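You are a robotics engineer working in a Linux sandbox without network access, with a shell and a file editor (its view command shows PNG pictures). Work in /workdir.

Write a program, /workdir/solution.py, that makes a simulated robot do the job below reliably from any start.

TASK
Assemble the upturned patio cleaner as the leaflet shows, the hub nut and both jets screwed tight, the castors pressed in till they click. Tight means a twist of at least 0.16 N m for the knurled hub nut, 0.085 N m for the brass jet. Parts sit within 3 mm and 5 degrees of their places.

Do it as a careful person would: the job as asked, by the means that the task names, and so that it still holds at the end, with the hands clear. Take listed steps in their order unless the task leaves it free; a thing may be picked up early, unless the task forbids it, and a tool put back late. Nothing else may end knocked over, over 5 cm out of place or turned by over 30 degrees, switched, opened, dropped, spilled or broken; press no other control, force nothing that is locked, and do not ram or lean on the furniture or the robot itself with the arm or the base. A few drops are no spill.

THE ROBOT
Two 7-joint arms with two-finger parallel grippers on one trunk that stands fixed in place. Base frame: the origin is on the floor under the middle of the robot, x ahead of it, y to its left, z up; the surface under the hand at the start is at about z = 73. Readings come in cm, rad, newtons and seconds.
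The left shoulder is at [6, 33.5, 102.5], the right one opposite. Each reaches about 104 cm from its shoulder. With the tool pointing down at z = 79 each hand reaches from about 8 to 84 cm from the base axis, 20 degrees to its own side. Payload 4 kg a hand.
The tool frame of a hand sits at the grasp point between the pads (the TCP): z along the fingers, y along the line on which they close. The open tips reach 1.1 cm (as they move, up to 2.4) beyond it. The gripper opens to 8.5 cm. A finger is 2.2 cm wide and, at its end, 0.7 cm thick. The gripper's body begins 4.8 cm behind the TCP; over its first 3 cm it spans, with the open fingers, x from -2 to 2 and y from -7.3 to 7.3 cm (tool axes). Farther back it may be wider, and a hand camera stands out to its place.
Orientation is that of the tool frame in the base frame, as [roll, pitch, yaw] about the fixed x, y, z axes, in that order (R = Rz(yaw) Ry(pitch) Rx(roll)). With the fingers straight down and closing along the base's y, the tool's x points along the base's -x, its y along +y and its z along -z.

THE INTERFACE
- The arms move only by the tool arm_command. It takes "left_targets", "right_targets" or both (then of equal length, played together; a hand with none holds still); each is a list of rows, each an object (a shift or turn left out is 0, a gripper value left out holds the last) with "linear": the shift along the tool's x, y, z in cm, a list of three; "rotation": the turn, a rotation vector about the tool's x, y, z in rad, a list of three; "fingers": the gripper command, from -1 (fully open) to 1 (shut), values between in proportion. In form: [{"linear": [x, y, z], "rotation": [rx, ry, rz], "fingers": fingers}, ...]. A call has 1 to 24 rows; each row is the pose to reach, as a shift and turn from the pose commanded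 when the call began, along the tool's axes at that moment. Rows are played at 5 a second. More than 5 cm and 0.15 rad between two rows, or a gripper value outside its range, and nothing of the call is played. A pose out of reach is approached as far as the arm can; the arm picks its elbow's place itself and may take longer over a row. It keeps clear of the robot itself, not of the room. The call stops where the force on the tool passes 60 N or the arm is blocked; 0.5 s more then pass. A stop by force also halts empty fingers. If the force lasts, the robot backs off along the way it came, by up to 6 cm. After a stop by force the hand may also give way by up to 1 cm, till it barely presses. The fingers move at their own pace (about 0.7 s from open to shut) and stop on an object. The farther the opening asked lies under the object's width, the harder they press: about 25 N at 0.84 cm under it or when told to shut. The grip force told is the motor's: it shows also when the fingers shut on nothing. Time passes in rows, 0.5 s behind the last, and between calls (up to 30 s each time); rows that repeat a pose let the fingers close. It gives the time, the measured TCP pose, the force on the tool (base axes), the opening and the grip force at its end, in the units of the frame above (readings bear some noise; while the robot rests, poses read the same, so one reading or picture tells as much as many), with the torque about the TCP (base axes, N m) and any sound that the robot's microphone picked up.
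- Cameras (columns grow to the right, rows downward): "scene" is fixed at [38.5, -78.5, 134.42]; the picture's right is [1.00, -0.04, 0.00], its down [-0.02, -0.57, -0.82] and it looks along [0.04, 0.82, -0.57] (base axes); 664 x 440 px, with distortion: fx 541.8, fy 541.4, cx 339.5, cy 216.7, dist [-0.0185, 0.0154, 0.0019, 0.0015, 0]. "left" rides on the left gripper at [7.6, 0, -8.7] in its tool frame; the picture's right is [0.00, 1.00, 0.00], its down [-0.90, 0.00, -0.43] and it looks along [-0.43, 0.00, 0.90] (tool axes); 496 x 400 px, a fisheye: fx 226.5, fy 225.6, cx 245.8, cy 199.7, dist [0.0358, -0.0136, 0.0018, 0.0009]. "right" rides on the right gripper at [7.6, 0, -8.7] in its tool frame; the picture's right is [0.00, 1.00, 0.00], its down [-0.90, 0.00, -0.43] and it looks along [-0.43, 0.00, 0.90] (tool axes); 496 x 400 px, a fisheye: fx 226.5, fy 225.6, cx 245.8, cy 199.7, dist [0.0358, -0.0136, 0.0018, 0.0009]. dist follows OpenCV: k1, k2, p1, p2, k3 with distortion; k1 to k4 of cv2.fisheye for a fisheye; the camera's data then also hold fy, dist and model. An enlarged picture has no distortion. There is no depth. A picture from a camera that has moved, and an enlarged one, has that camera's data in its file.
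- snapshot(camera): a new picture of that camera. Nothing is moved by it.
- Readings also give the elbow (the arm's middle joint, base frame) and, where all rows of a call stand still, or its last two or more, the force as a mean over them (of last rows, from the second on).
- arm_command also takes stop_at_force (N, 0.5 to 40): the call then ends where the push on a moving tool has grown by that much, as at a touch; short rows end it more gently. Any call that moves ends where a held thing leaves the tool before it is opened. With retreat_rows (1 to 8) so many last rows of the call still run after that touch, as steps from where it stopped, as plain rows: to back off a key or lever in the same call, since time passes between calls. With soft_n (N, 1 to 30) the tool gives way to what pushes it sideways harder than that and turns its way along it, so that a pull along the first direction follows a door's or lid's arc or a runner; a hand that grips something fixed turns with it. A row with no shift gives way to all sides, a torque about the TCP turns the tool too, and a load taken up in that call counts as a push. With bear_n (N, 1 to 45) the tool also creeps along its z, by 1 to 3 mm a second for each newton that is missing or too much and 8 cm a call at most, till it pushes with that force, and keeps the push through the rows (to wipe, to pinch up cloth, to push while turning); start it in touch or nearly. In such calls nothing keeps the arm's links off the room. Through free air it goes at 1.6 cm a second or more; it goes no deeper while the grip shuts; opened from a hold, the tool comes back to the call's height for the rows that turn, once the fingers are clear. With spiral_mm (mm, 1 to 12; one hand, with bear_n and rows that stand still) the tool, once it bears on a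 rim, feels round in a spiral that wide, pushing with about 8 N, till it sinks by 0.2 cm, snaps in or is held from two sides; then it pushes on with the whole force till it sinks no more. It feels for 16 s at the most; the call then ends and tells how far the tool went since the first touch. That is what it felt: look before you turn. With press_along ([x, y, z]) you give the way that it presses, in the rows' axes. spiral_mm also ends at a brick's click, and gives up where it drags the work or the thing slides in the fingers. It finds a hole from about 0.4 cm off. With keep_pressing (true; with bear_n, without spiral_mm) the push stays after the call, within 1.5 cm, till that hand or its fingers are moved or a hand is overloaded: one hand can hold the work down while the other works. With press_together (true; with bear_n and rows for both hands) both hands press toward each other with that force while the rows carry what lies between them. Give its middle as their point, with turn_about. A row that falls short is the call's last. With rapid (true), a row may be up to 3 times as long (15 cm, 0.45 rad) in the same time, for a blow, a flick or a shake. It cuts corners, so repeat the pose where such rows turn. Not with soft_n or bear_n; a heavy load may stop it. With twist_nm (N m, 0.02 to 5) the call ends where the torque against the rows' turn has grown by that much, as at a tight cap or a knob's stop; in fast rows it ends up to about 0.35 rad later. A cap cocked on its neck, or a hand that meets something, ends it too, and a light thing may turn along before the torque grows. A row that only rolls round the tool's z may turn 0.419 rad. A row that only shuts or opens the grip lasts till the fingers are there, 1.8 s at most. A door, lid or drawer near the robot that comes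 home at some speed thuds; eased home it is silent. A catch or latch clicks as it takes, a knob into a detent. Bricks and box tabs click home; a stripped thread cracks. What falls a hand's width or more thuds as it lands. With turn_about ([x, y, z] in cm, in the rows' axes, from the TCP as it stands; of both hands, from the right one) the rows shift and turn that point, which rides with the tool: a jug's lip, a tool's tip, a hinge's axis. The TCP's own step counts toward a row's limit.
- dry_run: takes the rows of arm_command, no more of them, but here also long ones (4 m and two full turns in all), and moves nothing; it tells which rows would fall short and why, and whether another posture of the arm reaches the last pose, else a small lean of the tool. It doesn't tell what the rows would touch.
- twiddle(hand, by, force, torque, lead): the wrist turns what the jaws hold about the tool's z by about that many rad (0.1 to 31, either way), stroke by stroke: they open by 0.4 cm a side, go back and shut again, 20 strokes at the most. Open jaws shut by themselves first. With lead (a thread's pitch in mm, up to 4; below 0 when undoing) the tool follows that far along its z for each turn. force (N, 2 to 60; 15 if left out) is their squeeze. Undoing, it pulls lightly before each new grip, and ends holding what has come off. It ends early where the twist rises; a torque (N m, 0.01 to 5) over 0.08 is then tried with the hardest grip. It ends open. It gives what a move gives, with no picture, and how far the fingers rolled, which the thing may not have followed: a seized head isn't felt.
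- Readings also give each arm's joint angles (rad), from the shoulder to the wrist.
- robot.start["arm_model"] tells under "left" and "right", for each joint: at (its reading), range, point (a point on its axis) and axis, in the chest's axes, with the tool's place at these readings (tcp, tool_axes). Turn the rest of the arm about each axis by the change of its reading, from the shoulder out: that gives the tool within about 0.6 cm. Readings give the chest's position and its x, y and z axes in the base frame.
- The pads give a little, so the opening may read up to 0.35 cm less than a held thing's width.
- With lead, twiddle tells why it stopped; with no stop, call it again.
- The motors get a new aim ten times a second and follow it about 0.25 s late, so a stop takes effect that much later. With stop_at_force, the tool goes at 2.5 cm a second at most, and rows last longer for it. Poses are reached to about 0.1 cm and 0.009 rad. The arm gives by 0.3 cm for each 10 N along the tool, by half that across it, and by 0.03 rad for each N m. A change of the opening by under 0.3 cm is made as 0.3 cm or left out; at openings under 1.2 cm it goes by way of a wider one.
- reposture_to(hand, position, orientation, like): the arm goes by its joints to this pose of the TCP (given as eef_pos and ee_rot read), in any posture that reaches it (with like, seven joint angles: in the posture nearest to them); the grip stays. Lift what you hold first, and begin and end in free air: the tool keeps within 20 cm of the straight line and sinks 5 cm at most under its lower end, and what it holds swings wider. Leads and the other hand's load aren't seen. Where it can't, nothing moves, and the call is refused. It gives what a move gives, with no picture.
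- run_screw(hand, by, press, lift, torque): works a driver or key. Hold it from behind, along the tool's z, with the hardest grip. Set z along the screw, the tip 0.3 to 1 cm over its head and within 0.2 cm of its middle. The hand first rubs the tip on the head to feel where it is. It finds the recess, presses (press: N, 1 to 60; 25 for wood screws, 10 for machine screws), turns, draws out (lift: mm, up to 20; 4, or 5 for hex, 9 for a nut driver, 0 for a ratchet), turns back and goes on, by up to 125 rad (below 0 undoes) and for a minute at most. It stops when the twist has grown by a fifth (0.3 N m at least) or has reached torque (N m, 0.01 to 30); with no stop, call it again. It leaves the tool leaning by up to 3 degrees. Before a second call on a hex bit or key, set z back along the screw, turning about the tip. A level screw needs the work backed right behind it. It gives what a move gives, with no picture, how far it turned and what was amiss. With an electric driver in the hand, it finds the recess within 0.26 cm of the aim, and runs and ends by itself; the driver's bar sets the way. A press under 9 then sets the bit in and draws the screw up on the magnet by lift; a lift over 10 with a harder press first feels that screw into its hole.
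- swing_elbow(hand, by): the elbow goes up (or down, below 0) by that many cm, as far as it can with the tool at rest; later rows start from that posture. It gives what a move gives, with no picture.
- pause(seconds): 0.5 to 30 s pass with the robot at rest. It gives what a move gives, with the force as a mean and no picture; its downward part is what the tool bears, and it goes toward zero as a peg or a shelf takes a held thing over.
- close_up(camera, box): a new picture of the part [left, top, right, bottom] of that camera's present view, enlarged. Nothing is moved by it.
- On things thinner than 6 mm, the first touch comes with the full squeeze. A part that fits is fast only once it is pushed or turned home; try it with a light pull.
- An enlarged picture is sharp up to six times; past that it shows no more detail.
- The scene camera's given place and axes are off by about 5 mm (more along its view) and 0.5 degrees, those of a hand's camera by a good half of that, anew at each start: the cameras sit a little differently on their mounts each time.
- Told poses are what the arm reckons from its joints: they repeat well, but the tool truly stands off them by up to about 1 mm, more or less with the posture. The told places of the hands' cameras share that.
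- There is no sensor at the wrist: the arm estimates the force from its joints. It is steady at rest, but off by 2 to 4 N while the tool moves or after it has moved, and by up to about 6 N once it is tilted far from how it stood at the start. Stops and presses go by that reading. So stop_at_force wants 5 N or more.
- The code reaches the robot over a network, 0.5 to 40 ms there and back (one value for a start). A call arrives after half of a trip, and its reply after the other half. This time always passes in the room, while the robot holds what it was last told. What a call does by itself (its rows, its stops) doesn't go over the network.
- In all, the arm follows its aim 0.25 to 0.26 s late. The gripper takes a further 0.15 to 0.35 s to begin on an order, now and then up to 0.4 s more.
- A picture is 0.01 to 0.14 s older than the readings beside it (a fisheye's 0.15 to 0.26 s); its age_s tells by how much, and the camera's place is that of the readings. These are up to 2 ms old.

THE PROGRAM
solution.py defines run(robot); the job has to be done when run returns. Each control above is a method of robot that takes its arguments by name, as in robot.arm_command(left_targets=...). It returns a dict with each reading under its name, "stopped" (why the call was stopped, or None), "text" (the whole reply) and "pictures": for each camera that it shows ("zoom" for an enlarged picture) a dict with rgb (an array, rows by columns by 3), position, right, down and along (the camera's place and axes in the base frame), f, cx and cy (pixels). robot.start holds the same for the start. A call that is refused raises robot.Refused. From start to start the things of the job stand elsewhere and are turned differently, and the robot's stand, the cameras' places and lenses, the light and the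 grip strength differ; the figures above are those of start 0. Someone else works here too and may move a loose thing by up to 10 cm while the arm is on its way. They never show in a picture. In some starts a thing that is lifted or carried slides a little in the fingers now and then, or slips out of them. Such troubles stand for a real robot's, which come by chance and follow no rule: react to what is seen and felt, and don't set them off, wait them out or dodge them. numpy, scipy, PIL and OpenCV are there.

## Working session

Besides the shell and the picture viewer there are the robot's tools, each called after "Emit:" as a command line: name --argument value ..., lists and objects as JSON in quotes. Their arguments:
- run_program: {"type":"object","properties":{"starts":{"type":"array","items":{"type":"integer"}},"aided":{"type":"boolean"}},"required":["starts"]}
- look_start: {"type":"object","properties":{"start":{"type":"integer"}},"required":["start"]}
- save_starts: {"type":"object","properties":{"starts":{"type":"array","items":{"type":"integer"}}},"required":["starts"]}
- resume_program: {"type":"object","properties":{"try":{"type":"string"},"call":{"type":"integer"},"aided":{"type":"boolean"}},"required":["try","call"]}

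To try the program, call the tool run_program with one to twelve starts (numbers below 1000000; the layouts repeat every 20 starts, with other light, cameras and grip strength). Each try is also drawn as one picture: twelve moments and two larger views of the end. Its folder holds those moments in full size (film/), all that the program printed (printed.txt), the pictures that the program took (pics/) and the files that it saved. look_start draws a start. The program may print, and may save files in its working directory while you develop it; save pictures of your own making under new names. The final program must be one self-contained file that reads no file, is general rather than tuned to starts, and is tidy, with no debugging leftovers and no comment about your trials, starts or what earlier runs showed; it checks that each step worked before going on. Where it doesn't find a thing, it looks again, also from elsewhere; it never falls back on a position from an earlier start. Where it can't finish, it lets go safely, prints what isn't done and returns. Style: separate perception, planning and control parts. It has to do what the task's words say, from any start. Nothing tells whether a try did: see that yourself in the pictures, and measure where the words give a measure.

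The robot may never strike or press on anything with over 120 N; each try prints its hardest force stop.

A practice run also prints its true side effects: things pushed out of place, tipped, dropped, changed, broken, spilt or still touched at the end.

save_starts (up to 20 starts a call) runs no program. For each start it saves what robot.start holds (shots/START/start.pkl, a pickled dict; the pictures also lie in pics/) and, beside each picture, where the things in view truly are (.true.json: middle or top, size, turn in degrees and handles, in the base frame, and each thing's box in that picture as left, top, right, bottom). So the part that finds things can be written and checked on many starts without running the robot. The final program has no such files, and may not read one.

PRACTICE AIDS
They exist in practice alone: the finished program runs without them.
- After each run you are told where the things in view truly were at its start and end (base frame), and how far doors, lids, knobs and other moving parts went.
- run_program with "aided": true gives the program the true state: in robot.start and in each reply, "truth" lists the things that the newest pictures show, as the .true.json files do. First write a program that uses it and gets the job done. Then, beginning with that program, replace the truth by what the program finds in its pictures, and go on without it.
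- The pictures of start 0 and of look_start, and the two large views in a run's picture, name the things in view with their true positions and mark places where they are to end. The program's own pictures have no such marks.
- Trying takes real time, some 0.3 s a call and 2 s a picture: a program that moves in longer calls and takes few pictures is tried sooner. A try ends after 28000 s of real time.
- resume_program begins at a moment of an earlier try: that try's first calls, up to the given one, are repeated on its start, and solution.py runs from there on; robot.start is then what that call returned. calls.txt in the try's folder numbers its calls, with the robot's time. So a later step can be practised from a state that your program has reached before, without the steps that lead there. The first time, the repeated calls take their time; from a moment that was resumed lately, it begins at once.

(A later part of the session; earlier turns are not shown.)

```bash
cd /workdir && cat src/e_perception.py
```

```text
# ======================================================================================
# Perception: finding the things
# ======================================================================================

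SURE = 0.48


def find_mount(views, tool):
    """How a hand's camera sits off its told place, from pictures of its own fingers."""
    told = views[0].pose
    fingers = Shape(Strokes(apply(inverse(told) @ tool, FINGER_LINES)))
    offsets = grid(span(-0.8, 0.8, 0.07), span(-0.8, 0.8, 0.07), span(-1.2, 1.2, 0.15)) @ told[:3, :3].T
    guess = shift(*offsets[scan(fingers, told, views, offsets, 0.05, spacing=0.25).argmax()]) @ told
    seen = refine(fingers, guess, views, held_to((0.3, 0.3, 0.5), (0.003, 0.003, 0.003), told),
                  (0.05, 0.03, 0.02, 0.015), anchor=told)
    return inverse(seen) @ told, match(fingers, seen, views)


@dataclasses.dataclass(eq=False)
class Thing:
    kind: Kind
    pose: np.ndarray
    score: float = 1.0
    evidence: float = 0.0

    @property
    def middle(self):
        return apply(self.pose, self.kind.middle)

    @property
    def bottom(self):
        return apply(self.pose, self.kind.shape.cloud)[:, 2].min()

    @property
    def screen(self):
        return self.kind.shape, self.pose

    def away(self, point):
        """The level distance of its middle from a point."""
        return math.hypot(*(self.middle - point)[:2])


def surest(things):
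    return max(things, key=lambda thing: thing.score)


def likeliest(first, *rivals):
    """The first, unless a rival has clearly more evidence."""
    return max((first, *rivals), key=lambda thing: thing.evidence - 0.08 * abs(thing.evidence) * (thing is not first))


def likeness(pose, other):
    """The cosine of the angle that a part is tipped through between two poses."""
    return float(np.dot(pose[2, :3], other[2, :3]))


def best_views(views, point, count, skip=0):
    """The views that show a point, the largest and steepest first."""
    showing = [view for view in views if view.shows(point + 1.5 * np.c_[ring(1, 4), np.zeros(4)]).all()]
    return sorted(showing, key=lambda view: (10 + math.hypot(*(view.eye - point)[:2])) / view.focal)[skip:][:count]


def settle(kind, pose, views, screens=(), reaches=(0.15, 0.1, 0.06, 0.04, 0.025), tumbled=False):
    """The thing that the pictures show at or near this pose; unless tumbled, it keeps its height and lean."""
    stiffness = (held_to((1.5, 1.5, 1.5), (0.3, 0.3, 0.3)) if tumbled else
                 held_to((0.4, 0.4, 0.02 + kind.wobble), (kind.wobble, kind.wobble, 0.3)))
    spacing = min(0.3, 0.05 * kind.radius)
    pose = refine(kind.shape, pose, views, stiffness, reaches, screens, spacing, pivot=kind.middle)
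    tinted = min(1.0, tint_shares(kind, pose, views, np.zeros((1, 3)), screens)[0] / 0.5)
    score, evidence = appraise(kind.shape, pose, views, screens, spacing)
    return Thing(kind, pose, score * tinted, min(evidence, evidence * tinted))


def sightings(kind, poses, views, tiles, reach, count=1, skip=0):
    """Rough guesses at things of a kind that rest in one of these poses within reach of the tiles' centres."""
    steps = span(-reach, reach, 0.2 if kind.radius < 5 else 0.3)
    offsets = grid(steps, steps, [0.0])
    around = grid(*[span(-reach - 1.5, reach + 1.5, 0.25)] * 2, [1.2])
    guesses = []
    for centre in tiles:
        near = best_views(views, centre, count, skip)
        if sum(sample(view.tints[kind.tint], view.project(centre + around)).sum() for view in near) < 4:
            continue
        for rest in poses:
            pose = shift(*centre) @ rest
            likely = offsets[tint_shares(kind, pose, near, offsets) > (0.35 if kind.radius < 5 else 0.6)]
            if len(likely):
                scores = scan(kind.shape, pose, near, likely, 0.16, spacing=min(0.6, 0.1 * kind.radius))
                guesses.append(Thing(kind, shift(*likely[scores.argmax()]) @ pose, scores.max(), scores.max()))
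    kept = []
    for guess in sorted(guesses, key=lambda thing: -thing.score):
        rivals = [other for other in kept if other.away(guess.middle) < 0.7 * kind.radius]
        alike = sum(likeness(other.pose, guess.pose) > 0.9 for other in rivals)
        if guess.score > 0.2 and len(kept) < 70 and alike < 5 and all(
                guess.score > 0.7 * other.score for other in rivals):
            kept.append(guess)
    return kept


def search(kind, poses, views, tiles, reach, screens=(), count=1):
    """The things that the sightings settle into, the surest first."""
    return distinct([settle(kind, guess.pose, best_views(views, guess.middle, count), screens)
                     for guess in sightings(kind, poses, views, tiles, reach, count)])


def distinct(things):
    """The surest first, and none that overlaps one with more evidence."""
    kept = []
    for thing in sorted(things, key=lambda thing: -thing.evidence):
        if all(thing.away(other.middle) > min(2.0, thing.kind.radius) for other in kept):
            kept.append(thing)
    return sorted(kept, key=lambda thing: -thing.score)


def attitudes(kind):
    """Turns that take a part near every attitude."""
    return [yaw @ turn(x=tilt) @ turn(z=roll) for tilt in span(0, math.pi, 0.4)
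            for yaw in yaws(max(1, round(16 * math.sin(tilt)))) for roll in kind.rolls]


def find_tumbled(guess, view, screens):
    """The part that looks roughly like the guess, but may lean or lie on top of something."""
    kind = guess.kind
    pivot = apply(guess.pose, kind.spots.mean(0)) if kind is CASTOR else guess.middle
    ray = unit(view.eye - pivot)
    if kind is BAR:
        along = unit(np.cross(ray, np.cross(guess.pose[:3, 0], ray)))
        sideways = np.cross(ray, along)
        turns = [turn(*pitch * sideways) @ frame(axes=guess.pose) @ turn(x=roll)
                 for pitch in span(-0.64, 0.64, 0.08) for roll in np.arange(8) * math.pi / 4]
        offsets = grid(span(-4, 4, 0.3), [-0.2, 0.0, 0.2], span(-1, 7, 0.6)) @ [along, sideways, ray]
    else:
        turns = attitudes(kind)
        offsets = grid(span(-0.8, 0.8, 0.2), span(-0.8, 0.8, 0.2), [0.0, 2.0, 4.5]) @ [*view.pose.T[:2, :3], ray]
    guesses = []
    for attitude in turns:
        pose = shift(*pivot) @ attitude @ shift(*-apply(inverse(guess.pose), pivot))
        scores = scan(kind.shape, pose, [view], offsets, 0.14, spacing=min(0.5, 0.12 * kind.radius))
        guesses.append(Thing(kind, shift(*offsets[scores.argmax()]) @ pose, scores.max()))
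    guesses.sort(key=lambda thing: -thing.score)
    return likeliest(*(settle(kind, thing.pose, [view], screens, tumbled=True) for thing in guesses[:16]))


def find_deck(views, tiles):
    """The deck, but for the quarter turns that its four sockets leave open."""
    for bowl in search(ROUND_OF_DECK, ROUND_OF_DECK.rests, views, tiles, 4.0, count=4)[:1]:
        for deck in search(DECK, DECK.rests, views, [bowl.pose[:3, 3]], 0.0, count=4)[:1]:
            if deck.score > 0.3:
                return deck
    return None


def find_held(kind, expected, tool, view):
    """The part between the fingers, which may have slid or swung on the pads from its expected pose."""
    offsets = grid(span(-1.2, 1.2, 0.1), [0.0], span(-1.2, 1.2, 0.1)) @ tool[:3, :3].T
    stiffness = held_to((0.4, 0.12, 0.4), (0.04, 0.15, 0.1), tool)
    pads = shift(*apply(tool, (0, 0, 1.6)))

    def fitted(guess):
        pose = refine(kind.shape, guess, [view], stiffness, (0.1, 0.06, 0.04, 0.025, 0.015, 0.015), spacing=0.08,
                      pivot=kind.grips[0].place[:3, 3])
        return Thing(kind, pose, *appraise(kind.shape, pose, [view], (), 0.08))

    def guessed(pitch, roll):
        pose = pads @ turn(*pitch * tool[:3, 1]) @ inverse(pads) @ expected @ turn(z=roll)
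        scores = scan(kind.shape, pose, [view], offsets, 0.06, spacing=0.2)
        return Thing(kind, shift(*offsets[scores.argmax()]) @ pose, scores.max())

    best = fitted(expected)
    if best.score > 0.8:
        return best
    rolls = (-0.52, -0.26, 0.0, 0.26) if len(kind.rolls) > 1 else (0.0,)
    return likeliest(best, *(fitted(surest([guessed(pitch, roll) for roll in rolls]).pose)
                             for pitch in span(-0.6, 0.6, 0.15)))


def find_near(shape, expected, pivot, view, screens, reach):
    """The pose and match of a level shape that lies within reach of its expected pose."""
    offsets = grid(span(-reach, reach, 0.08), span(-reach, reach, 0.08), [0.0])
    scores = scan(shape, expected, [view], offsets, 0.06, screens, 0.15)
    pose = refine(shape, shift(*offsets[scores.argmax()]) @ expected, [view],
                  held_to((0.3, 0.3, 0.1), (0.006, 0.006, 0.02)), (0.08, 0.05, 0.03, 0.02, 0.015), screens, 0.1,
                  pivot=pivot)
    return pose, appraise(shape, pose, [view], screens, 0.1)[0]


def find_seated(seat, home, yaw, view, screens):
    """The part that stands on a seat or over it, most likely turned by this yaw."""
    kind = seat.kind
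    offsets = np.outer(span(-0.2, seat.entry + 0.3, 0.05), UP)

    def guessed(pose):
        scores = scan(kind.shape, pose, [view], offsets, 0.06, screens)
        return Thing(kind, shift(*offsets[scores.argmax()]) @ pose, scores.max())

    def fitted(guess):
        pose = refine(kind.shape, guess.pose, [view], held_to((0.15, 0.15, 0.4), (0.05, 0.05, 0.3)),
                      (0.1, 0.06, 0.04, 0.025, 0.015), screens, 0.08)
        tinted = tint_shares(kind, pose, [view], np.zeros((1, 3)), screens)[0] if kind is not CASTOR else 1.0
        return Thing(kind, pose, match(kind.shape, pose, [view], screens, 0.08) * min(1.0, tinted / 0.3))

    best = fitted(guessed(home @ turn(z=yaw)))
    if kind is JET or kind is CASTOR and best.score < 0.55:
        guesses = [guessed(home @ other) for other in (yaws(4, math.pi / 3) if kind is JET else yaws(24))]
        best = surest([best, *map(fitted, sorted(guesses, key=lambda thing: -thing.score)[:3])])
    return best


MAP_CORNER = np.array([0.0, -70.0])
MAP_CELL = 0.2
MAP_SIZE = (500, 700)
LEAFLET_SLOPE = 1.45
LEAFLET_TOP = 28.0


def map_cells(points):
    cells = np.clip((points[..., :2] - MAP_CORNER) / MAP_CELL, 0, np.subtract(MAP_SIZE, 1)).astype(int)
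    return cells[..., 0], cells[..., 1]


def disc(radius):
    return cv2.getStructuringElement(cv2.MORPH_ELLIPSE, (2 * round(radius) + 1,) * 2)


def find_clutter(views, things):
    """Upper bounds for the heights of all else on the table: what no picture shows to be free air."""
    step = 2
    cell = step * MAP_CELL
    cells = MAP_CORNER + grid(*(np.arange(size // step) + 0.5 for size in MAP_SIZE)) * cell
    known = [apply(thing.pose, Shape(solid).edges(100 * UP, 1.0)[0])
             for thing in things for solid in thing.kind.shape.solids]

    def carved(standing, height, masks):
        kept = np.flatnonzero(standing)
        for view, busy in zip(views, masks):
            points = np.c_[cells[kept], np.full(len(kept), TABLE + height)]
            kept = kept[~view.shows(points) | (sample(busy, view.project(points)) > 0)]
        left = np.zeros(len(cells), np.uint8)
        left[kept] = 1
        return left.reshape(-1, MAP_SIZE[1] // step)

    covered = [1 - view.tints["table"] for view in views]
    for view, busy in zip(views, covered):
        for points in known:
            view.paint(busy, points, 0, 0.9)
    standing = cv2.morphologyEx(carved(np.ones(len(cells)), 0.2, covered), cv2.MORPH_CLOSE, disc(0.8 / cell))
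    standing = cv2.morphologyEx(standing, cv2.MORPH_OPEN, disc(0.8 / cell))
    free, heights = standing == 0, 1.3 * standing
    tall = [cv2.morphologyEx(busy & ~view.tints["brass"] & ~view.tints["wood"], cv2.MORPH_OPEN, disc(3))
            for view, busy in zip(views, covered)]
    for low, high in itertools.pairwise((1.3, 2.5, 4.0, 6.0, 8.0, 10.0, 12.0)):
        standing = carved(standing, low, tall)
        heights[cv2.morphologyEx(standing, cv2.MORPH_CLOSE, disc(1.5 / cell)) > 0] = high
    girth = cv2.dilate(cv2.distanceTransform(1 - free.astype(np.uint8), cv2.DIST_L2, 5), disc(3.0 / cell)) * cell
    heights = np.minimum(heights, 1.3 + 0.3 * girth ** 2)
    seen = free.any(0)
    heights[:int(np.median(free.argmax(0)[seen])) + 2] = 1.5
    far_edge = np.where(seen, len(free) - free[::-1].argmax(0), len(free))
    behind = (np.arange(len(free))[:, None] - far_edge + 1) * cell
    heights = np.where(behind > 0, np.minimum(LEAFLET_SLOPE * behind, LEAFLET_TOP), heights)
    return heights.repeat(step, 0).repeat(step, 1).astype(np.float32)


def tiles_over(low, high, reach):
    return grid(*(np.arange(start + reach, end + reach, 2 * reach) for start, end in zip(low, high)), [TABLE])


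class Bench:
    """What is known of the things on the table. fitted holds each fitted part's pose in its seat's frame."""

    AREA = ((18.0, -45.0), (76.0, 51.0))

    def __init__(self):
        self.deck = None
        self.rack = []
        self.loose = []
        self.mirages = []
        self.vain_slides = []
        self.fitted = {}
        self.key_votes = 0.0
        self.bar_play = 0.0
        self.clutter = np.zeros(MAP_SIZE, np.float32)
        self.first_clutter = None

    def place(self, seat):
        """A seat's pose in the deck's frame."""
        return turn(z=self.bar_play * seat.swings) @ seat.place

    def home(self, seat):
        return self.deck.pose @ self.place(seat)

    def part_on(self, seat):
        return Thing(seat.kind, self.home(seat) @ self.fitted[seat])

    @property
    def things(self):
        return [self.deck, *self.rack, *map(self.part_on, self.fitted), *self.loose] if self.deck else []

    def loose_of(self, kind):
        return [part for part in self.loose if part.kind is kind]

    def ground(self, point):
        """The height of what a loose part would rest on there."""
        return TABLE + DECK_FLOOR * (self.deck.away(point) < DECK_WALL)

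    def solids_on(self, seats):
        """The solids of the parts on these seats, in the deck's frame."""
        return [solid for seat in seats for solid in seat.kind.shape.placed(self.place(seat) @ self.fitted[seat])]

    def assembly(self, *without):
        """The hub, the sockets and the parts fitted so far, as one shape in the deck's frame."""
        return Shape(*HUB, *SOCKETS, *self.solids_on(seat for seat in self.fitted if seat not in without))

    def place_deck(self, views, tiles):
        """Find the deck among these tiles; tells whether it was there."""
        deck = find_deck(views, tiles)
        if deck is None:
            return False
        if self.deck:
            deck.pose = min((deck.pose @ yaw for yaw in yaws(4)), key=lambda pose: angle_between(pose, self.deck.pose))
        self.deck = deck
        for view in best_views(views, deck.pose[:3, 3], 3):
            self.vote_on_key(find_near(self.assembly(), deck.pose, (0, 0, 3), view, [], 0.5)[0], view)
        return True

    def follow_deck(self, view, screens):
        """Follow the small slides and turns of deck and bar in a wide picture; tells whether they are still there."""
        swinging = [seat for seat in self.fitted if seat.swings]
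        shape = Shape(BOWL, *self.assembly(*swinging).solids)
        flat = shift(*self.deck.pose[:2, 3], TABLE) @ turn(z=heading(self.deck.pose[:3, 0]))
        offsets = grid(span(-1.2, 1.2, 0.15), span(-1.2, 1.2, 0.15), [0.0])
        guesses = []
        for yaw in span(-0.06, 0.06, 0.03):
            scores = scan(shape, flat @ turn(z=yaw), [view], offsets, 0.1, screens, 0.4) - 0.15 * abs(yaw)
            guesses.append(Thing(DECK, shift(*offsets[scores.argmax()]) @ flat @ turn(z=yaw), scores.max()))
        pose = refine(shape, surest(guesses).pose, [view], held_to((0.4, 0.4, 0.04), (0.001, 0.001, 0.03)),
                      (0.12, 0.07, 0.04), screens, 0.3)
        self.deck.score = match(shape, pose, [view], screens, 0.3)
        if self.deck.score < 0.35:
            return False
        self.deck.pose = pose
        if swinging:
            bar, screens = Shape(*self.solids_on(swinging)), [*screens, (shape, pose)]
            self.bar_play += max(span(-0.1, 0.1, 0.008) - self.bar_play, key=lambda yaw: scan(
                bar, pose @ turn(z=yaw), [view], np.zeros((1, 3)), 0.07, screens, 0.3)[0])
        return True

    def vote_on_key(self, pose, view, screens=()):
        """Weigh this picture's word on which way the spindle's key points, until the bar is on it."""
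        if any(seat.swings for seat in self.fitted):
            return
        hub = Shape(*HUB, *self.solids_on(self.fitted))
        self.key_votes += match(hub, pose, [view], screens) - match(hub, pose @ turn(z=QUARTER), [view], screens)
        if self.key_votes < 0:
            self.deck.pose, self.key_votes = self.deck.pose @ turn(z=QUARTER), -self.key_votes

    def update(self, wide, close, wanted):
        """Find everything anew in a survey's wide and close pictures; wanted counts the loose parts by kind."""
        if not self.place_deck(wide, tiles_over(*self.AREA, 4.0)):
            return False
        if not self.rack:
            racks = search(RACK, RACK.rests, wide, tiles_over(*self.AREA, 6.0), 6.0)
            self.rack = [rack for rack in racks[:1] if rack.score > 0.5]
        self.loose = []
        usual = [part for kind, count in wanted.items()
                 for part in self.find_loose(kind, count, wide if kind is BAR else close, thorough=False)]
        for part in sorted(usual, key=lambda part: -part.evidence):
            if part.score > SURE and not self.is_sunk(part):
                self.loose.append(part)
        for kind, count in wanted.items():
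            if len(self.loose_of(kind)) < count and self.first_clutter is not None:
                self.loose = [part for part in self.loose if part.kind is not kind]
                self.loose += self.find_loose(kind, count, wide if kind is BAR else close, thorough=True)
        self.clutter = find_clutter(wide, self.things)
        if self.first_clutter is None:
            self.first_clutter = self.clutter
        return True

    def find_loose(self, kind, count, views, thorough):
        """Up to so many loose parts of a kind, looked for on the table and, if thorough, wherever they may fall."""
        reach = 6.0 if kind is BAR else 3.0
        screens = [thing.screen for thing in self.things if thing not in self.loose]
        table = [tile for tile in tiles_over(*self.AREA, reach) if self.deck.away(tile) > 11 - reach]
        inside = list(self.deck.pose[:3, 3] + tiles_over((-12, -12), (12, 12), reach) + (DECK_FLOOR - TABLE) * UP)
        usual = [*kind.rests, *kind.perches]
        found, hints = [], []

        def enough(parts):
            parts = [self.doubted(part) for part in parts
                     if not (self.is_sunk(part) or self.is_seated(part) or self.is_foreign(part))]
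            found[:] = distinct([*found, *parts])
            return sum(part.score > SURE for part in found) >= count

        for tiles, poses, skip in ((table, usual, 0), (inside, usual, 0), (table + inside, kind.falls, 0),
                                   *((table + inside, [*usual, *kind.falls], skip) for skip in (1, 2))):
            guesses = sightings(kind, poses, views, tiles, reach, skip=skip)
            parts = [settle(kind, guess.pose, best_views(views, guess.middle, 1, skip), screens) for guess in guesses]
            if enough(part for part in parts if part.score > 0.37 and not self.is_aloft(part)) or not thorough:
                return found[:count]
            hints += guesses
        known = [thing for thing in (*found, *self.things) if thing.score > SURE and thing.kind.radius < 5]
        for hint in [hint for hint in distinct(hints) if all(hint.away(thing.middle) > 1.2 for thing in known)][:6]:
            parts = [self.surfaced(find_tumbled(hint, view, screens), view)
                     for view in best_views(views, hint.middle, 2)]
            if enough(part for part in parts if part.score > SURE):
                break
        return [part for part in found[:count] if part.score > 0.15]

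    def doubted(self, part):
        """The part, believed in less for each time that it proved not to be there."""
        for mirage in self.mirages:
            if (mirage.kind is part.kind and np.linalg.norm(mirage.middle - part.middle) < 1.0
                    and likeness(mirage.pose, part.pose) > 0.97):
                part.score, part.evidence = part.score / 2, part.evidence / 2
        return part

    def is_foreign(self, part):
        """Whether what was taken for a fallen part is more likely something else that lay there from the start."""
        usual = max(likeness(pose, part.pose) for pose in (*part.kind.rests, *part.kind.perches)) > 0.98
        return (not usual and part.score < 0.65 and self.first_clutter is not None
                and self.first_clutter[map_cells(part.middle)] > 0)

    def is_aloft(self, part):
        return part.bottom > self.ground(part.middle) + 0.25 + 3 * part.kind.wobble

    def is_sunk(self, part):
        """Whether a loose part would be in the table or in another thing."""
        if part.bottom < self.ground(part.middle) - 0.25 - 3 * part.kind.wobble:
            return True
        cloud = apply(part.pose, part.kind.shape.cloud[::5])
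        for other in self.things:
            perched = other.kind is RACK and part.kind is CASTOR and lean(part.pose) < 0.3
            if other.kind is not part.kind and not perched and other.kind.shape.holds(
                    apply(inverse(other.pose), cloud)).mean() > 0.12:
                return True
        return False

    def is_seated(self, part):
        """Whether what was taken for a loose part is one on its seat."""
        for seat in (seat for step in STEPS for seat in step if seat.kind is part.kind):
            middle = apply(self.home(seat), part.kind.middle)
            if part.away(middle) < 1.5 and lean(part.pose) < 0.3 and part.middle[2] > middle[2] - 1.2:
                return True
            if part.away(middle) < 2.5 and seat in self.fitted and part.middle[2] > middle[2] - 1.2:
                return True
        return False

    def surfaced(self, part, view):
        """The part, brought nearer to the camera if it seems sunk: one picture tells its distance only roughly."""
        for _ in range(8):
            if self.is_sunk(part):
                part.pose = shift(*0.2 * unit(view.eye - part.middle)) @ part.pose
        return part
```

```bash
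cd /workdir && cat src/c_models.py src/d_vision.py
```

```text
# ======================================================================================
# What the things look like (cm; z runs up from each part's lowest face as it is fitted)
# ======================================================================================

TABLE = 73.0
DECK_FLOOR = 0.35
DECK_WALL = 10.8
QUARTER = math.pi / 2


@dataclasses.dataclass(eq=False)
class Grip:
    """Two faces to hold a part by. The frame lies midway between them, its y across them."""

    place: np.ndarray
    width: float
    patch: tuple


@dataclasses.dataclass(eq=False)
class Kind:
    """A sort of thing: its shape, spots of its colour, and the ways it can be held.

    rests are its usual poses on the table, perches those in the rack, and falls those it may drop into.
    rolls are the turns about its own axis that change its looks.
    The pads stay keep_off above its lowest face as it is fitted.
    """

    name: str
    shape: Shape
    tint: str
    spots: np.ndarray
    rests: list
    perches: list = ()
    falls: list = ()
    rolls: tuple = (0.0,)
    grips: list = ()
    keep_off: float = 0.0
    wobble: float = 0.01

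    def middle(self):
        return (self.shape.cloud.min(0) + self.shape.cloud.max(0)) / 2

    def radius(self):
        return np.linalg.norm(self.shape.cloud - self.middle, axis=1).max()


def yaws(count, period=2 * math.pi):
    return [turn(z=period * index / count) for index in range(count)]


def all_round(rest, count):
    return [yaw @ rest for yaw in yaws(count)]


def spots(radius, *heights):
    return np.vstack([np.c_[ring(radius, 10), np.full(10, z)] for z in heights])


def round_grips(radius, bottom, top):
    return [Grip(yaw @ shift(z=(bottom + top) / 2), 2 * radius, (0.0, (top - bottom) / 2))
            for yaw in yaws(12, math.pi)]


def on_edge(radius, height):
    return shift(z=radius) @ turn(x=QUARTER) @ shift(z=-height / 2)


def upside_down(height):
    return shift(z=height) @ turn(x=math.pi)


BEARING = Kind(
    "ball bearing",
    Shape(Lathe([(0.75, 0), (1.6, 0), (1.6, 1.18), (1.52, 1.26), (0.83, 1.26), (0.75, 1.18)],
                marks=[(radius, z) for radius in (1.03, 1.33) for z in (0, 1.26)])),
    "red", spots(1.18, -0.01, 1.27), rests=[np.eye(4)], falls=all_round(on_edge(1.6, 1.26), 24),
    grips=round_grips(1.6, 0.1, 1.2), keep_off=0.68)

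COLLAR = Kind(
    "blue collar",
    Shape(Lathe([(0.75, 0), (1.4, 0), (1.4, 0.72), (1.344, 0.776), (0.83, 0.776), (0.75, 0.7)])),
    "blue", np.r_[spots(1.08, -0.01, 0.79), spots(1.41, 0.4)],
    rests=[np.eye(4)], falls=all_round(on_edge(1.4, 0.776), 24),
    grips=round_grips(1.4, 0.05, 0.72), keep_off=0.15)

BOSSES = [side @ shift(7.8) for side in yaws(2)]
BAR = Kind(
    "spray bar",
    Shape(Prism(rectangle(1.44, 1.14), 0, 1.18, hole=rectangle(0.63, 0.43)),
          *(Lathe([(0, 0), (0.97, 0), (0.97, 1.2), (0.685, 1.2), (0.585, 1.1), (0.585, 0.37), (0, 0.37)], boss)
            for boss in BOSSES),
          *(Lathe([(0, 1.3), (0.52, 1.3), (0.52, 7), (0, 7)], side @ shift(z=0.57) @ turn(y=QUARTER))
            for side in yaws(2))),
    "bare", np.r_[grid((-8.6, -7, -4, -1, 1, 4, 7, 8.6), [0.0], (-0.01, 1.2)), grid((-1, 0, 1), (-1.15, 1.15), [0.6])],
    rests=yaws(60, math.pi),
    falls=[*all_round(upside_down(1.2), 120)[:60], *all_round(on_edge(1.14, 1.18), 120)],
    grips=[Grip(shift(z=0.59), 2.28, (1.0, 0.55))], keep_off=0.25)
BAR_SWING = 16.6
BOSS_GRIPS = [Grip(boss @ shift(z=0.6), 1.94, (0.0, 0.55)) for boss in BOSSES]

NUT = Kind(
    "hub nut",
    Shape(Lathe([(0, 1.1), (0.42, 1.1), (0.42, 0), (1.38, 0), (1.38, 1.26), (1.21, 1.47), (0, 1.47)])),
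    "gleam", np.r_[spots(0.5, 1.48), spots(0.9, -0.01), spots(1.39, 0.7)[::2]],
    rests=[np.eye(4)], falls=[upside_down(1.47), *all_round(on_edge(1.38, 1.47), 24)],
    grips=round_grips(1.39, 0.05, 1.25), keep_off=0.3)

JET = Kind(
    "brass jet",
    Shape(Lathe([(0, 0), (0.43, 0), (0.53, 0.1), (0.53, 0.63), (0, 0.63)]),
          Prism(ring(0.925, 6), 0.63, 1.6),
          Lathe([(0, 1.6), (0.68, 1.69), (0.46, 1.69), (0.46, 1.95), (0, 1.95)])),
    "brass", np.r_[np.c_[ring(0.82, 6, math.pi / 6).repeat(2, 0), np.tile((0.9, 1.35), 6)],
                   grid((-0.2, 0.2), (-0.2, 0.2), (-0.01, 1.96))],
    rests=all_round(on_edge(0.8, 1.95), 30),
    falls=[yaw @ rest for rest in (np.eye(4), upside_down(1.95)) for yaw in yaws(4, math.pi / 3)],
    rolls=(0.0, math.pi / 6),
    grips=[Grip(yaw @ shift(z=1.115), width, (half, 0.48))
           for yaw, (width, half) in zip(yaws(6, math.pi), [(1.6, 0.4), (1.85, 0.0)] * 3)],
    keep_off=-0.05)

WHEEL = shift(-0.81, 0, 4.31) @ turn(x=QUARTER)
FORK = [(-0.81, 2.62), (0.77, 2.62), (-0.44, 4.81), (-1.12, 4.8), (-1.31, 4.21)]
CASTOR = Kind(
    "castor",
    Shape(Lathe([(0, 0), (0.3, 0), (0.395, 0.1), (0.395, 2.05), (1.11, 2.05), (1.11, 2.62), (0, 2.62)],
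                marks=[(0.395, 0.41), (0.395, 0.645)]),
          Lathe([(0, -0.63), (1.35, -0.63), (1.5, -0.45), (1.5, 0.45), (1.35, 0.63), (0, 0.63)], WHEEL,
                marks=[(0.91, 0.635), (0.91, -0.635)]),
          Prism(FORK, 0.77, 0.905, turn(x=QUARTER)), Prism(FORK, -0.905, -0.77, turn(x=QUARTER))),
    "red", apply(WHEEL, spots(0.74, 0.65, -0.65)),
    rests=[rest for side in (-0.085, math.pi + 0.085)
           for rest in all_round(shift(z=0.935) @ turn(x=-0.03 - QUARTER) @ turn(z=side) @ shift(0.6, 0, -2.9), 36)],
    perches=all_round(shift(z=0.15), 24), rolls=tuple(np.arange(12) * math.pi / 6),
    grips=[Grip(shift(*WHEEL[:3, 3]) @ turn(z=QUARTER), 3.0, (0.42, 0.0))],
    keep_off=2.9, wobble=0.12)

RACK = Kind(
    "castor rack",
    Shape(Prism(rectangle(10.15, 1.7), 0, 2.18), Prism(rectangle(11.58, 1.7), 0, 0.1),
          *(Lathe([(0.43, 2.18), (0.43, 2.181)], shift(x)) for x in (-8.4, -2.8, 2.8, 8.4)),
          *(Lathe([(0, 0.1), (0.5, 0.1), (0.5, 0.5), (0, 0.5)], shift(x)) for x in (-10.9, 10.9))),
    "wood", grid(np.arange(-9.5, 10, 3.8), (-1.1, 1.1), (2.2,)), rests=yaws(60, math.pi))

LUGS = [turn(z=math.pi / 4) @ side @ shift(14.0) for side in yaws(4)]
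BOWL = Lathe([(0, 0), (11.05, 0), (11.05, 4.47), (11.27, 4.47), (11.27, 5.65), (10.85, 5.65),
              (DECK_WALL, DECK_FLOOR), (0, DECK_FLOOR)])
HUB = [Lathe([(0, DECK_FLOOR), (2.2, DECK_FLOOR), (2.2, 1.63), (2.1, 1.73), (1.72, 1.73), (1.62, 1.63), (1.62, 1.15),
              (0.733, 1.15), (0.733, 3.13), (0.633, 3.23), (0, 3.23)]),
       Prism(rectangle(0.585, 0.38), 3.23, 4.35),
       Lathe([(0, 4.35), (0.387, 4.35), (0.387, 5.43), (0, 5.43)])]
SOCKETS = [solid for lug in LUGS for solid in (
    Lathe([(0.42, 0.52), (0.99, 0.52), (0.99, 2.92), (0.5, 2.92), (0.42, 2.84)], lug),
    Prism(rectangle(1.1, 0.685), 0.98, 2.26, lug @ shift(-1.95)))]
DECK = Kind("deck", Shape(BOWL, *HUB, *SOCKETS),
            "bare", spots(6.0, DECK_FLOOR + 0.05), rests=yaws(45, QUARTER))
ROUND_OF_DECK = dataclasses.replace(DECK, shape=Shape(BOWL), rests=[np.eye(4)])


@dataclasses.dataclass(eq=False)
class Seat:
    """A part's place in the deck's frame.

    The part may first touch when it is entry above it, and rests slack above it until it is fastened.
    """

    kind: Kind
    place: np.ndarray
    entry: float
    slack: float = 0.0
    twist: float = 0.0

    @property
    def swings(self):
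        """Whether it goes along with the bar's play on the spindle's key."""
        return self.kind in (BAR, JET)


BAR_HEIGHT = 3.28
THREAD_LEAD_MM = 1.25
STEPS = [[Seat(BEARING, shift(z=1.2), entry=4.3)],
         [Seat(COLLAR, shift(z=2.48), entry=3.0)],
         [Seat(BAR, shift(z=BAR_HEIGHT), entry=2.2)],
         [Seat(NUT, shift(z=4.5), entry=1.0, slack=0.75, twist=0.24)],
         [Seat(JET, boss @ shift(z=BAR_HEIGHT + 0.52), entry=0.75, slack=0.42, twist=0.13) for boss in BOSSES],
         [Seat(CASTOR, shift(*lug[:2, 3], 0.92), entry=2.05, slack=0.12) for lug in LUGS]]


FINGER_LINES = [((x0, side * y0, z0), (x1, side * y1, z1)) for side in (-1, 1) for x0, y0, z0, x1, y1, z1 in [
    (1.1, 4.421, -2.595, 1.1, 4.421, 0.454), (1.1, 4.921, -2.595, 1.1, 4.921, 0.454),
    (1.1, 4.421, -2.595, 1.1, 4.921, -2.595), (1.0, 4.421, 0.955, 1.0, 4.921, 0.955),
    (-0.5, 4.266, 1.154, 0.5, 4.266, 1.154), (-1.1, 4.266, -2.446, -1.1, 4.266, 0.454)]]
OPEN = 8.5
PAD_HALF_WIDTH = 1.1
HAND_BOXES = [((-2.2, -7.4, -10.0), (2.2, 7.4, -4.8)), ((5.9, -1.8, -12.0), (10.1, 1.8, -8.1)),
              ((-5.7, -4.3, -13.0), (6.0, 4.3, -8.1)), ((-5.0, -7.0, -17.5), (8.3, 7.0, -13.0)),
              ((-5.0, -5.0, -36.0), (5.0, 5.0, -17.5))]


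def tip_depth(gap):
    """How far the finger tips reach beyond the tool's origin at this opening."""
    return float(np.interp(gap, (0, 1.05, 2.1, 3.25, 4.25, 5.9, 8.5), (2.38, 2.41, 2.4, 2.3, 2.2, 1.88, 1.1)))


def finger_boxes(gap):
    """Boxes, in the tool's frame, round both fingers' pads, backs, knuckles and links."""
    tip, inner = tip_depth(gap), gap / 2
    for half, near, far, top, end in ((PAD_HALF_WIDTH, 0.0, 0.7, 3.8, 0.0), (0.75, 0.7, 1.4, 3.8, 0.55),
                                      (1.4, 0.0, 1.7, 4.3, 3.8), (1.5, 0.0, 3.3, 5.3, 4.3),
                                      (1.5, 0.0, 4.0, 6.1, 5.3), (2.0, 0.0, 5.0, 7.3, 6.1)):
        outer = min(inner + far, 7.6)
        yield (-half, inner + near, tip - top), (half, outer, tip - end)
        yield (-half, -outer, tip - top), (half, -inner - near, tip - end)


def hand_corners(gap):
    """The corners of the boxes round what the hand's camera sees of the hand."""
    return [grid(*zip(low, high)) for low, high in (*finger_boxes(gap), HAND_BOXES[0])]


@functools.cache
def hand_points(*gaps):
    """Points on the hand and wrist, with the fingers at each of these openings."""
    return np.vstack([*(box_faces(low, high, 0.55 if high[2] > 0 else 1.1)
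                        for gap in gaps for low, high in finger_boxes(gap)),
                      *(box_faces(low, high, 2.0) for low, high in HAND_BOXES)])


# ======================================================================================
# Perception: matching shapes to pictures
# ======================================================================================

def camera_pose(picture):
    axes = np.c_[picture["right"], picture["down"], picture["along"]]
    return frame(picture["position"], Rotation.from_matrix(axes).as_matrix())


TABLE_HUE = np.array([-0.14, 0.0, -0.27])


def white_balance(rgb):
    """The gains that undo a camera's colour cast, from a picture that mostly shows the green table."""
    colours = cv2.blur(np.asarray(rgb, np.float32), (5, 5))[::4, ::4].reshape(-1, 3)
    colours = np.log(colours[(colours[:, 1] > 35) & (colours.max(1) < 245)] + 1)
    hues = colours - colours[:, 1:2]
    hue = np.median(hues[hues.sum(1) <= np.median(hues.sum(1))], 0)
    for _ in range(3):
        misses = np.linalg.norm(hues - hue, axis=1)
        hue = np.median(hues[misses <= np.percentile(misses, 30)], 0)
    return np.exp(TABLE_HUE - hue).astype(np.float32)


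class View:
    """An enlarged picture from a hand's camera, with the fields that shapes are matched to."""

    def __init__(self, picture, mount=None, covers=(), gains=1.0):
        self.rgb = np.asarray(picture["rgb"], np.uint8)
        self.gains = gains
        self.pose = camera_pose(picture) @ (np.eye(4) if mount is None else mount)
        self.focal = picture["f"]
        self.centre = np.array([picture["cx"], picture["cy"]])
        self.clear = np.zeros(self.rgb.shape[:2], np.uint8)
        self.clear[3:-3, 3:-3] = 1
        for corners in covers:
            self.paint(self.clear, corners, 0, 0.04)

    @property
    def eye(self):
        return self.pose[:3, 3]

    def project(self, points):
        local = apply(inverse(self.pose), points)
        return self.focal * local[..., :2] / np.maximum(local[..., 2:], 0.5) + self.centre

    def scale(self, pose, points):
        """Pixels for each centimetre at the middle of some points in a pose's frame."""
        return self.focal / max(np.dot(apply(pose, points.mean(0)) - self.eye, self.pose[:3, 2]), 1.0)

    def shows(self, points):
        return sample(self.clear, self.project(points)) > 0

    def paint(self, mask, points, value, border):
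        """Fill the outline of some points, and a border in cm round it, in a mask of the picture."""
        outline = cv2.convexHull(np.clip(self.project(points), -1e4, 1e4).round().astype(np.int32))
        cv2.fillConvexPoly(mask, outline, value)
        cv2.polylines(mask, [outline], True, value, max(1, round(2 * border * self.scale(np.eye(4), points))))

    def tints(self):
        """Masks of the colours that tell the things apart."""
        smooth = cv2.GaussianBlur(self.rgb.astype(np.float32), (0, 0), 1.0)
        balanced = smooth * self.gains
        balanced += np.clip((smooth - 210) / 25, 0, 1) * (balanced.max(2, keepdims=True) - balanced)
        red, green, blue = np.moveaxis(np.log(balanced + 12), 2, 0)
        warm, cool = red - green, blue - green
        table = (warm + cool < -0.16) & (warm > -0.27) & (warm < 0.03) & (cool > -0.39) & (cool < -0.09)
        if table.any():
            table &= green < np.percentile(green[table], 90) + 0.12
        shaded_brass = (cool < -0.33) & (warm > 0.15) & (balanced[..., 1] < 60)
        brass = ((cool < -0.42) & (warm > -0.1) | shaded_brass) & (warm < 0.65)
        masks = {"table": table,
                 "red": (warm > 0.25) & (cool > -0.2 - 0.1 * warm),
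                 "blue": (cool > 0.18) & (warm < 0),
                 "brass": brass,
                 "gleam": brass | (smooth[..., :2].min(2) > 210),
                 "wood": (warm > 0.12) & (cool < -0.28),
                 "bare": ~table & (abs(warm) < 0.25) & (abs(cool) < 0.25)}
        return {name: mask.astype(np.uint8) for name, mask in masks.items()}

    def field(self, blur):
        """The picture's edges, smeared over about this many pixels."""
        return smeared_edges(self, 0.8 * 1.3 ** max(0, round(math.log(blur / 0.8, 1.3))))


def sample(image, pixels):
    """The image's values between its pixels; zero outside it."""
    grid = np.asarray(pixels, np.float32).reshape(-1, 2)
    padded = np.concatenate([grid, np.zeros((-len(grid) % 1024, 2), np.float32)]).reshape(-1, 1024, 2)
    values = cv2.remap(image, padded, None, cv2.INTER_LINEAR)
    return values.reshape(-1, *image.shape[2:])[:len(grid)].reshape(*pixels.shape[:-1], *image.shape[2:])


@functools.lru_cache(32)
def smeared_edges(view, blur):
    return cv2.GaussianBlur(thin_edges(view), (0, 0), blur) * (2.5 * blur)


@functools.lru_cache(16)
def thin_edges(view):
    """Edges one pixel wide and of like weight, as vectors at twice the angle of their normals."""
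    image = np.log(cv2.GaussianBlur(view.rgb.astype(np.float32), (0, 0), 0.9) + 25)
    across, downward = cv2.Scharr(image, -1, 1, 0) / 32, cv2.Scharr(image, -1, 0, 1) / 32
    doubled = np.dstack([(across ** 2 - downward ** 2).mean(2), (2 * across * downward).mean(2)])
    energy = np.hypot(doubled[..., 0], doubled[..., 1])
    angle = 0.5 * np.arctan2(doubled[..., 1], doubled[..., 0])
    step = np.dstack([np.cos(angle), np.sin(angle)])
    grid = np.dstack(np.indices(energy.shape, np.float32)[::-1])
    ahead, behind = (cv2.remap(energy, grid + sign * step, None, cv2.INTER_LINEAR) for sign in (1, -1))
    crest = (energy >= ahead) & (energy > behind)
    floor = max(8 * np.median(energy), 0.012 ** 2)
    return (doubled * (crest / (energy + floor))[..., None]).astype(np.float32)


def in_sight(points, pose, view, screens):
    """Which points, given in the pose's frame, lie in the picture and behind none of the screens."""
    kept = view.shows(apply(pose, points))
    for shape, place in screens:
        if kept.any():
            back = inverse(place)
            kept[kept] = ~shape.hides(apply(back @ pose, points[kept]), apply(back, view.eye))
    return kept


def visible_edges(shape, pose, view, spacing, screens=()):
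    """The shape's edge points and directions, in its own frame, that the view can show."""
    points, tangents = shape.edges(apply(inverse(pose), view.eye), spacing)
    kept = in_sight(points, pose, view, [(shape, pose), *screens])
    return points[kept], tangents[kept]


def image_edges(view, pose, points, tangents):
    """Pixels, normals and doubled normals of edge points, and how much of their length shows."""
    pixels = view.project(apply(pose, points))
    along = (view.project(apply(pose, points + 0.01 * tangents)) - pixels) * 100
    weight = np.minimum(np.linalg.norm(along, axis=1) / view.scale(pose, points), 1.0)
    normal = unit(along)[:, ::-1] * (1, -1)
    return pixels, normal, np.c_[normal[:, 0] ** 2 - normal[:, 1] ** 2, 2 * normal.prod(1)], weight


def edge_offsets(view, pose, points, tangents, reach):
    """For each edge point: how far the picture's edges draw it, in pixels, and how strongly."""
    pixels, normal, doubled, weight = image_edges(view, pose, points, tangents)
    reach = max(reach * view.scale(pose, points), 1.0)
    offsets = np.linspace(-2.5, 2.5, 17) * reach
    found = sample(view.field(reach / 4), pixels[:, None] + offsets[:, None] * normal[:, None])
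    pull = np.maximum((found * doubled[:, None]).sum(2), 0) ** 2 * np.exp(-0.5 * (offsets / reach) ** 2)
    total = pull.sum(1)
    return normal, pull @ offsets / (total + 1e-6), weight * total / (total + 0.5)


def edge_equations(view, pose, points, tangents, reach):
    """Weighted rows that tie a small step of the pose to the offsets seen, in cm."""
    normal, offsets, weight = edge_offsets(view, pose, points, tangents, reach)
    world = apply(pose, points)
    local = apply(inverse(view.pose), world)
    slope = np.c_[normal, -(normal * local[:, :2]).sum(1) / local[:, 2]] @ view.pose[:3, :3].T
    root = np.sqrt(weight)
    return (np.c_[slope, np.cross(world - pose[:3, 3], slope)] * root[:, None],
            offsets * local[:, 2] / view.focal * root)


def edge_marks(shape, pose, views, offsets, blur, screens, spacing):
    """How well the pictures show each visible edge point at each shift of the pose, with weights and directions."""
    parts = [(np.zeros((0, len(offsets))), np.zeros(0), np.zeros((0, 2)))]
    for view in views:
        points, tangents = visible_edges(shape, pose, view, spacing, screens)
        if len(points):
            _, _, doubled, weight = image_edges(view, pose, points, tangents)
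            field = view.field(max(1.0, blur * view.scale(pose, points)))
            seen = sample(field, view.project(apply(pose, points) + offsets[:, None]))
            parts.append((np.clip((seen * doubled).sum(2), -0.2, 0.8).T / 0.8, weight, doubled))
    return map(np.concatenate, zip(*parts))


def scan(shape, pose, views, offsets, blur, screens=(), spacing=0.12):
    """For each shift of the pose: the share of the visible edges that the pictures show in their places."""
    marks, weights, _ = edge_marks(shape, pose, views, offsets, blur, screens, spacing)
    return weights @ marks / (weights.sum() + 0.6 / spacing)


def match(shape, pose, views, screens=(), spacing=0.12):
    return scan(shape, pose, views, np.zeros((1, 3)), 0.025, screens, spacing)[0]


def appraise(shape, pose, views, screens, spacing):
    """A match that must hold in all directions of the edges, as a mere stripe's doesn't, and the evidence.

    The evidence is the length by which the edges shown outweigh those missing; it decides between rival poses.
    """
    marks, weights, doubled = edge_marks(shape, pose, views, np.zeros((1, 3)), 0.025, screens, spacing)
    ways = np.vstack([weights, weights * (1 + ring(1, 8) @ doubled.T) ** 2])
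    overall, *by_direction = ways @ marks[:, 0] / (ways.sum(1) + 0.6 / spacing)
    return min(overall, 1.6 * min(by_direction)), spacing * weights @ (marks[:, 0] - 0.35) / max(len(views), 1)


def tint_shares(kind, pose, views, offsets, screens=()):
    """For each shift of the pose: the share of the kind's visible spots that show its colour."""
    found, total = np.zeros(len(offsets)), 0
    for view in views:
        points = apply(pose, kind.spots[in_sight(kind.spots, pose, view, [(kind.shape, pose), *screens])])
        if len(points):
            found += sample(view.tints[kind.tint], view.project(points + offsets[:, None])).sum(1)
            total += len(points)
    return found / max(total, 1)


def refine(shape, pose, views, stiffness, reaches, screens=(), spacing=0.12, anchor=None, pivot=(0, 0, 0)):
    """Draw the pose to the pictures' edges. Stiffness (6 x 6, about the pivot) holds it to the anchor."""
    anchor = (pose if anchor is None else anchor) @ shift(*pivot)
    for reach in reaches:
        seen = [(view, *visible_edges(shape, pose, view, spacing, screens)) for view in views]
        seen = [(view, points - pivot, tangents) for view, points, tangents in seen if len(points)]
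        pose = pose @ shift(*pivot)
        for _ in range(6 if seen else 0):
            rows, offsets = (np.concatenate(part) for part in
                             zip(*(edge_equations(view, pose, *edges, reach) for view, *edges in seen)))
            trust = 1 / (4 * reach) ** 2
            step = np.linalg.solve(trust * rows.T @ rows + stiffness,
                                   trust * rows.T @ offsets - stiffness @ difference(pose, anchor))
            pose = nudged(pose, 1.3 * step)
        pose = pose @ inverse(shift(*pivot))
    return pose


def held_to(position, angles, axes=None):
    """The stiffness for these doubts of position and angle along the given axes."""
    stiffness = np.diag(1 / np.r_[position, angles] ** 2)
    if axes is None:
        return stiffness
    both = np.kron(np.eye(2), axes[:3, :3])
    return both @ stiffness @ both.T
```

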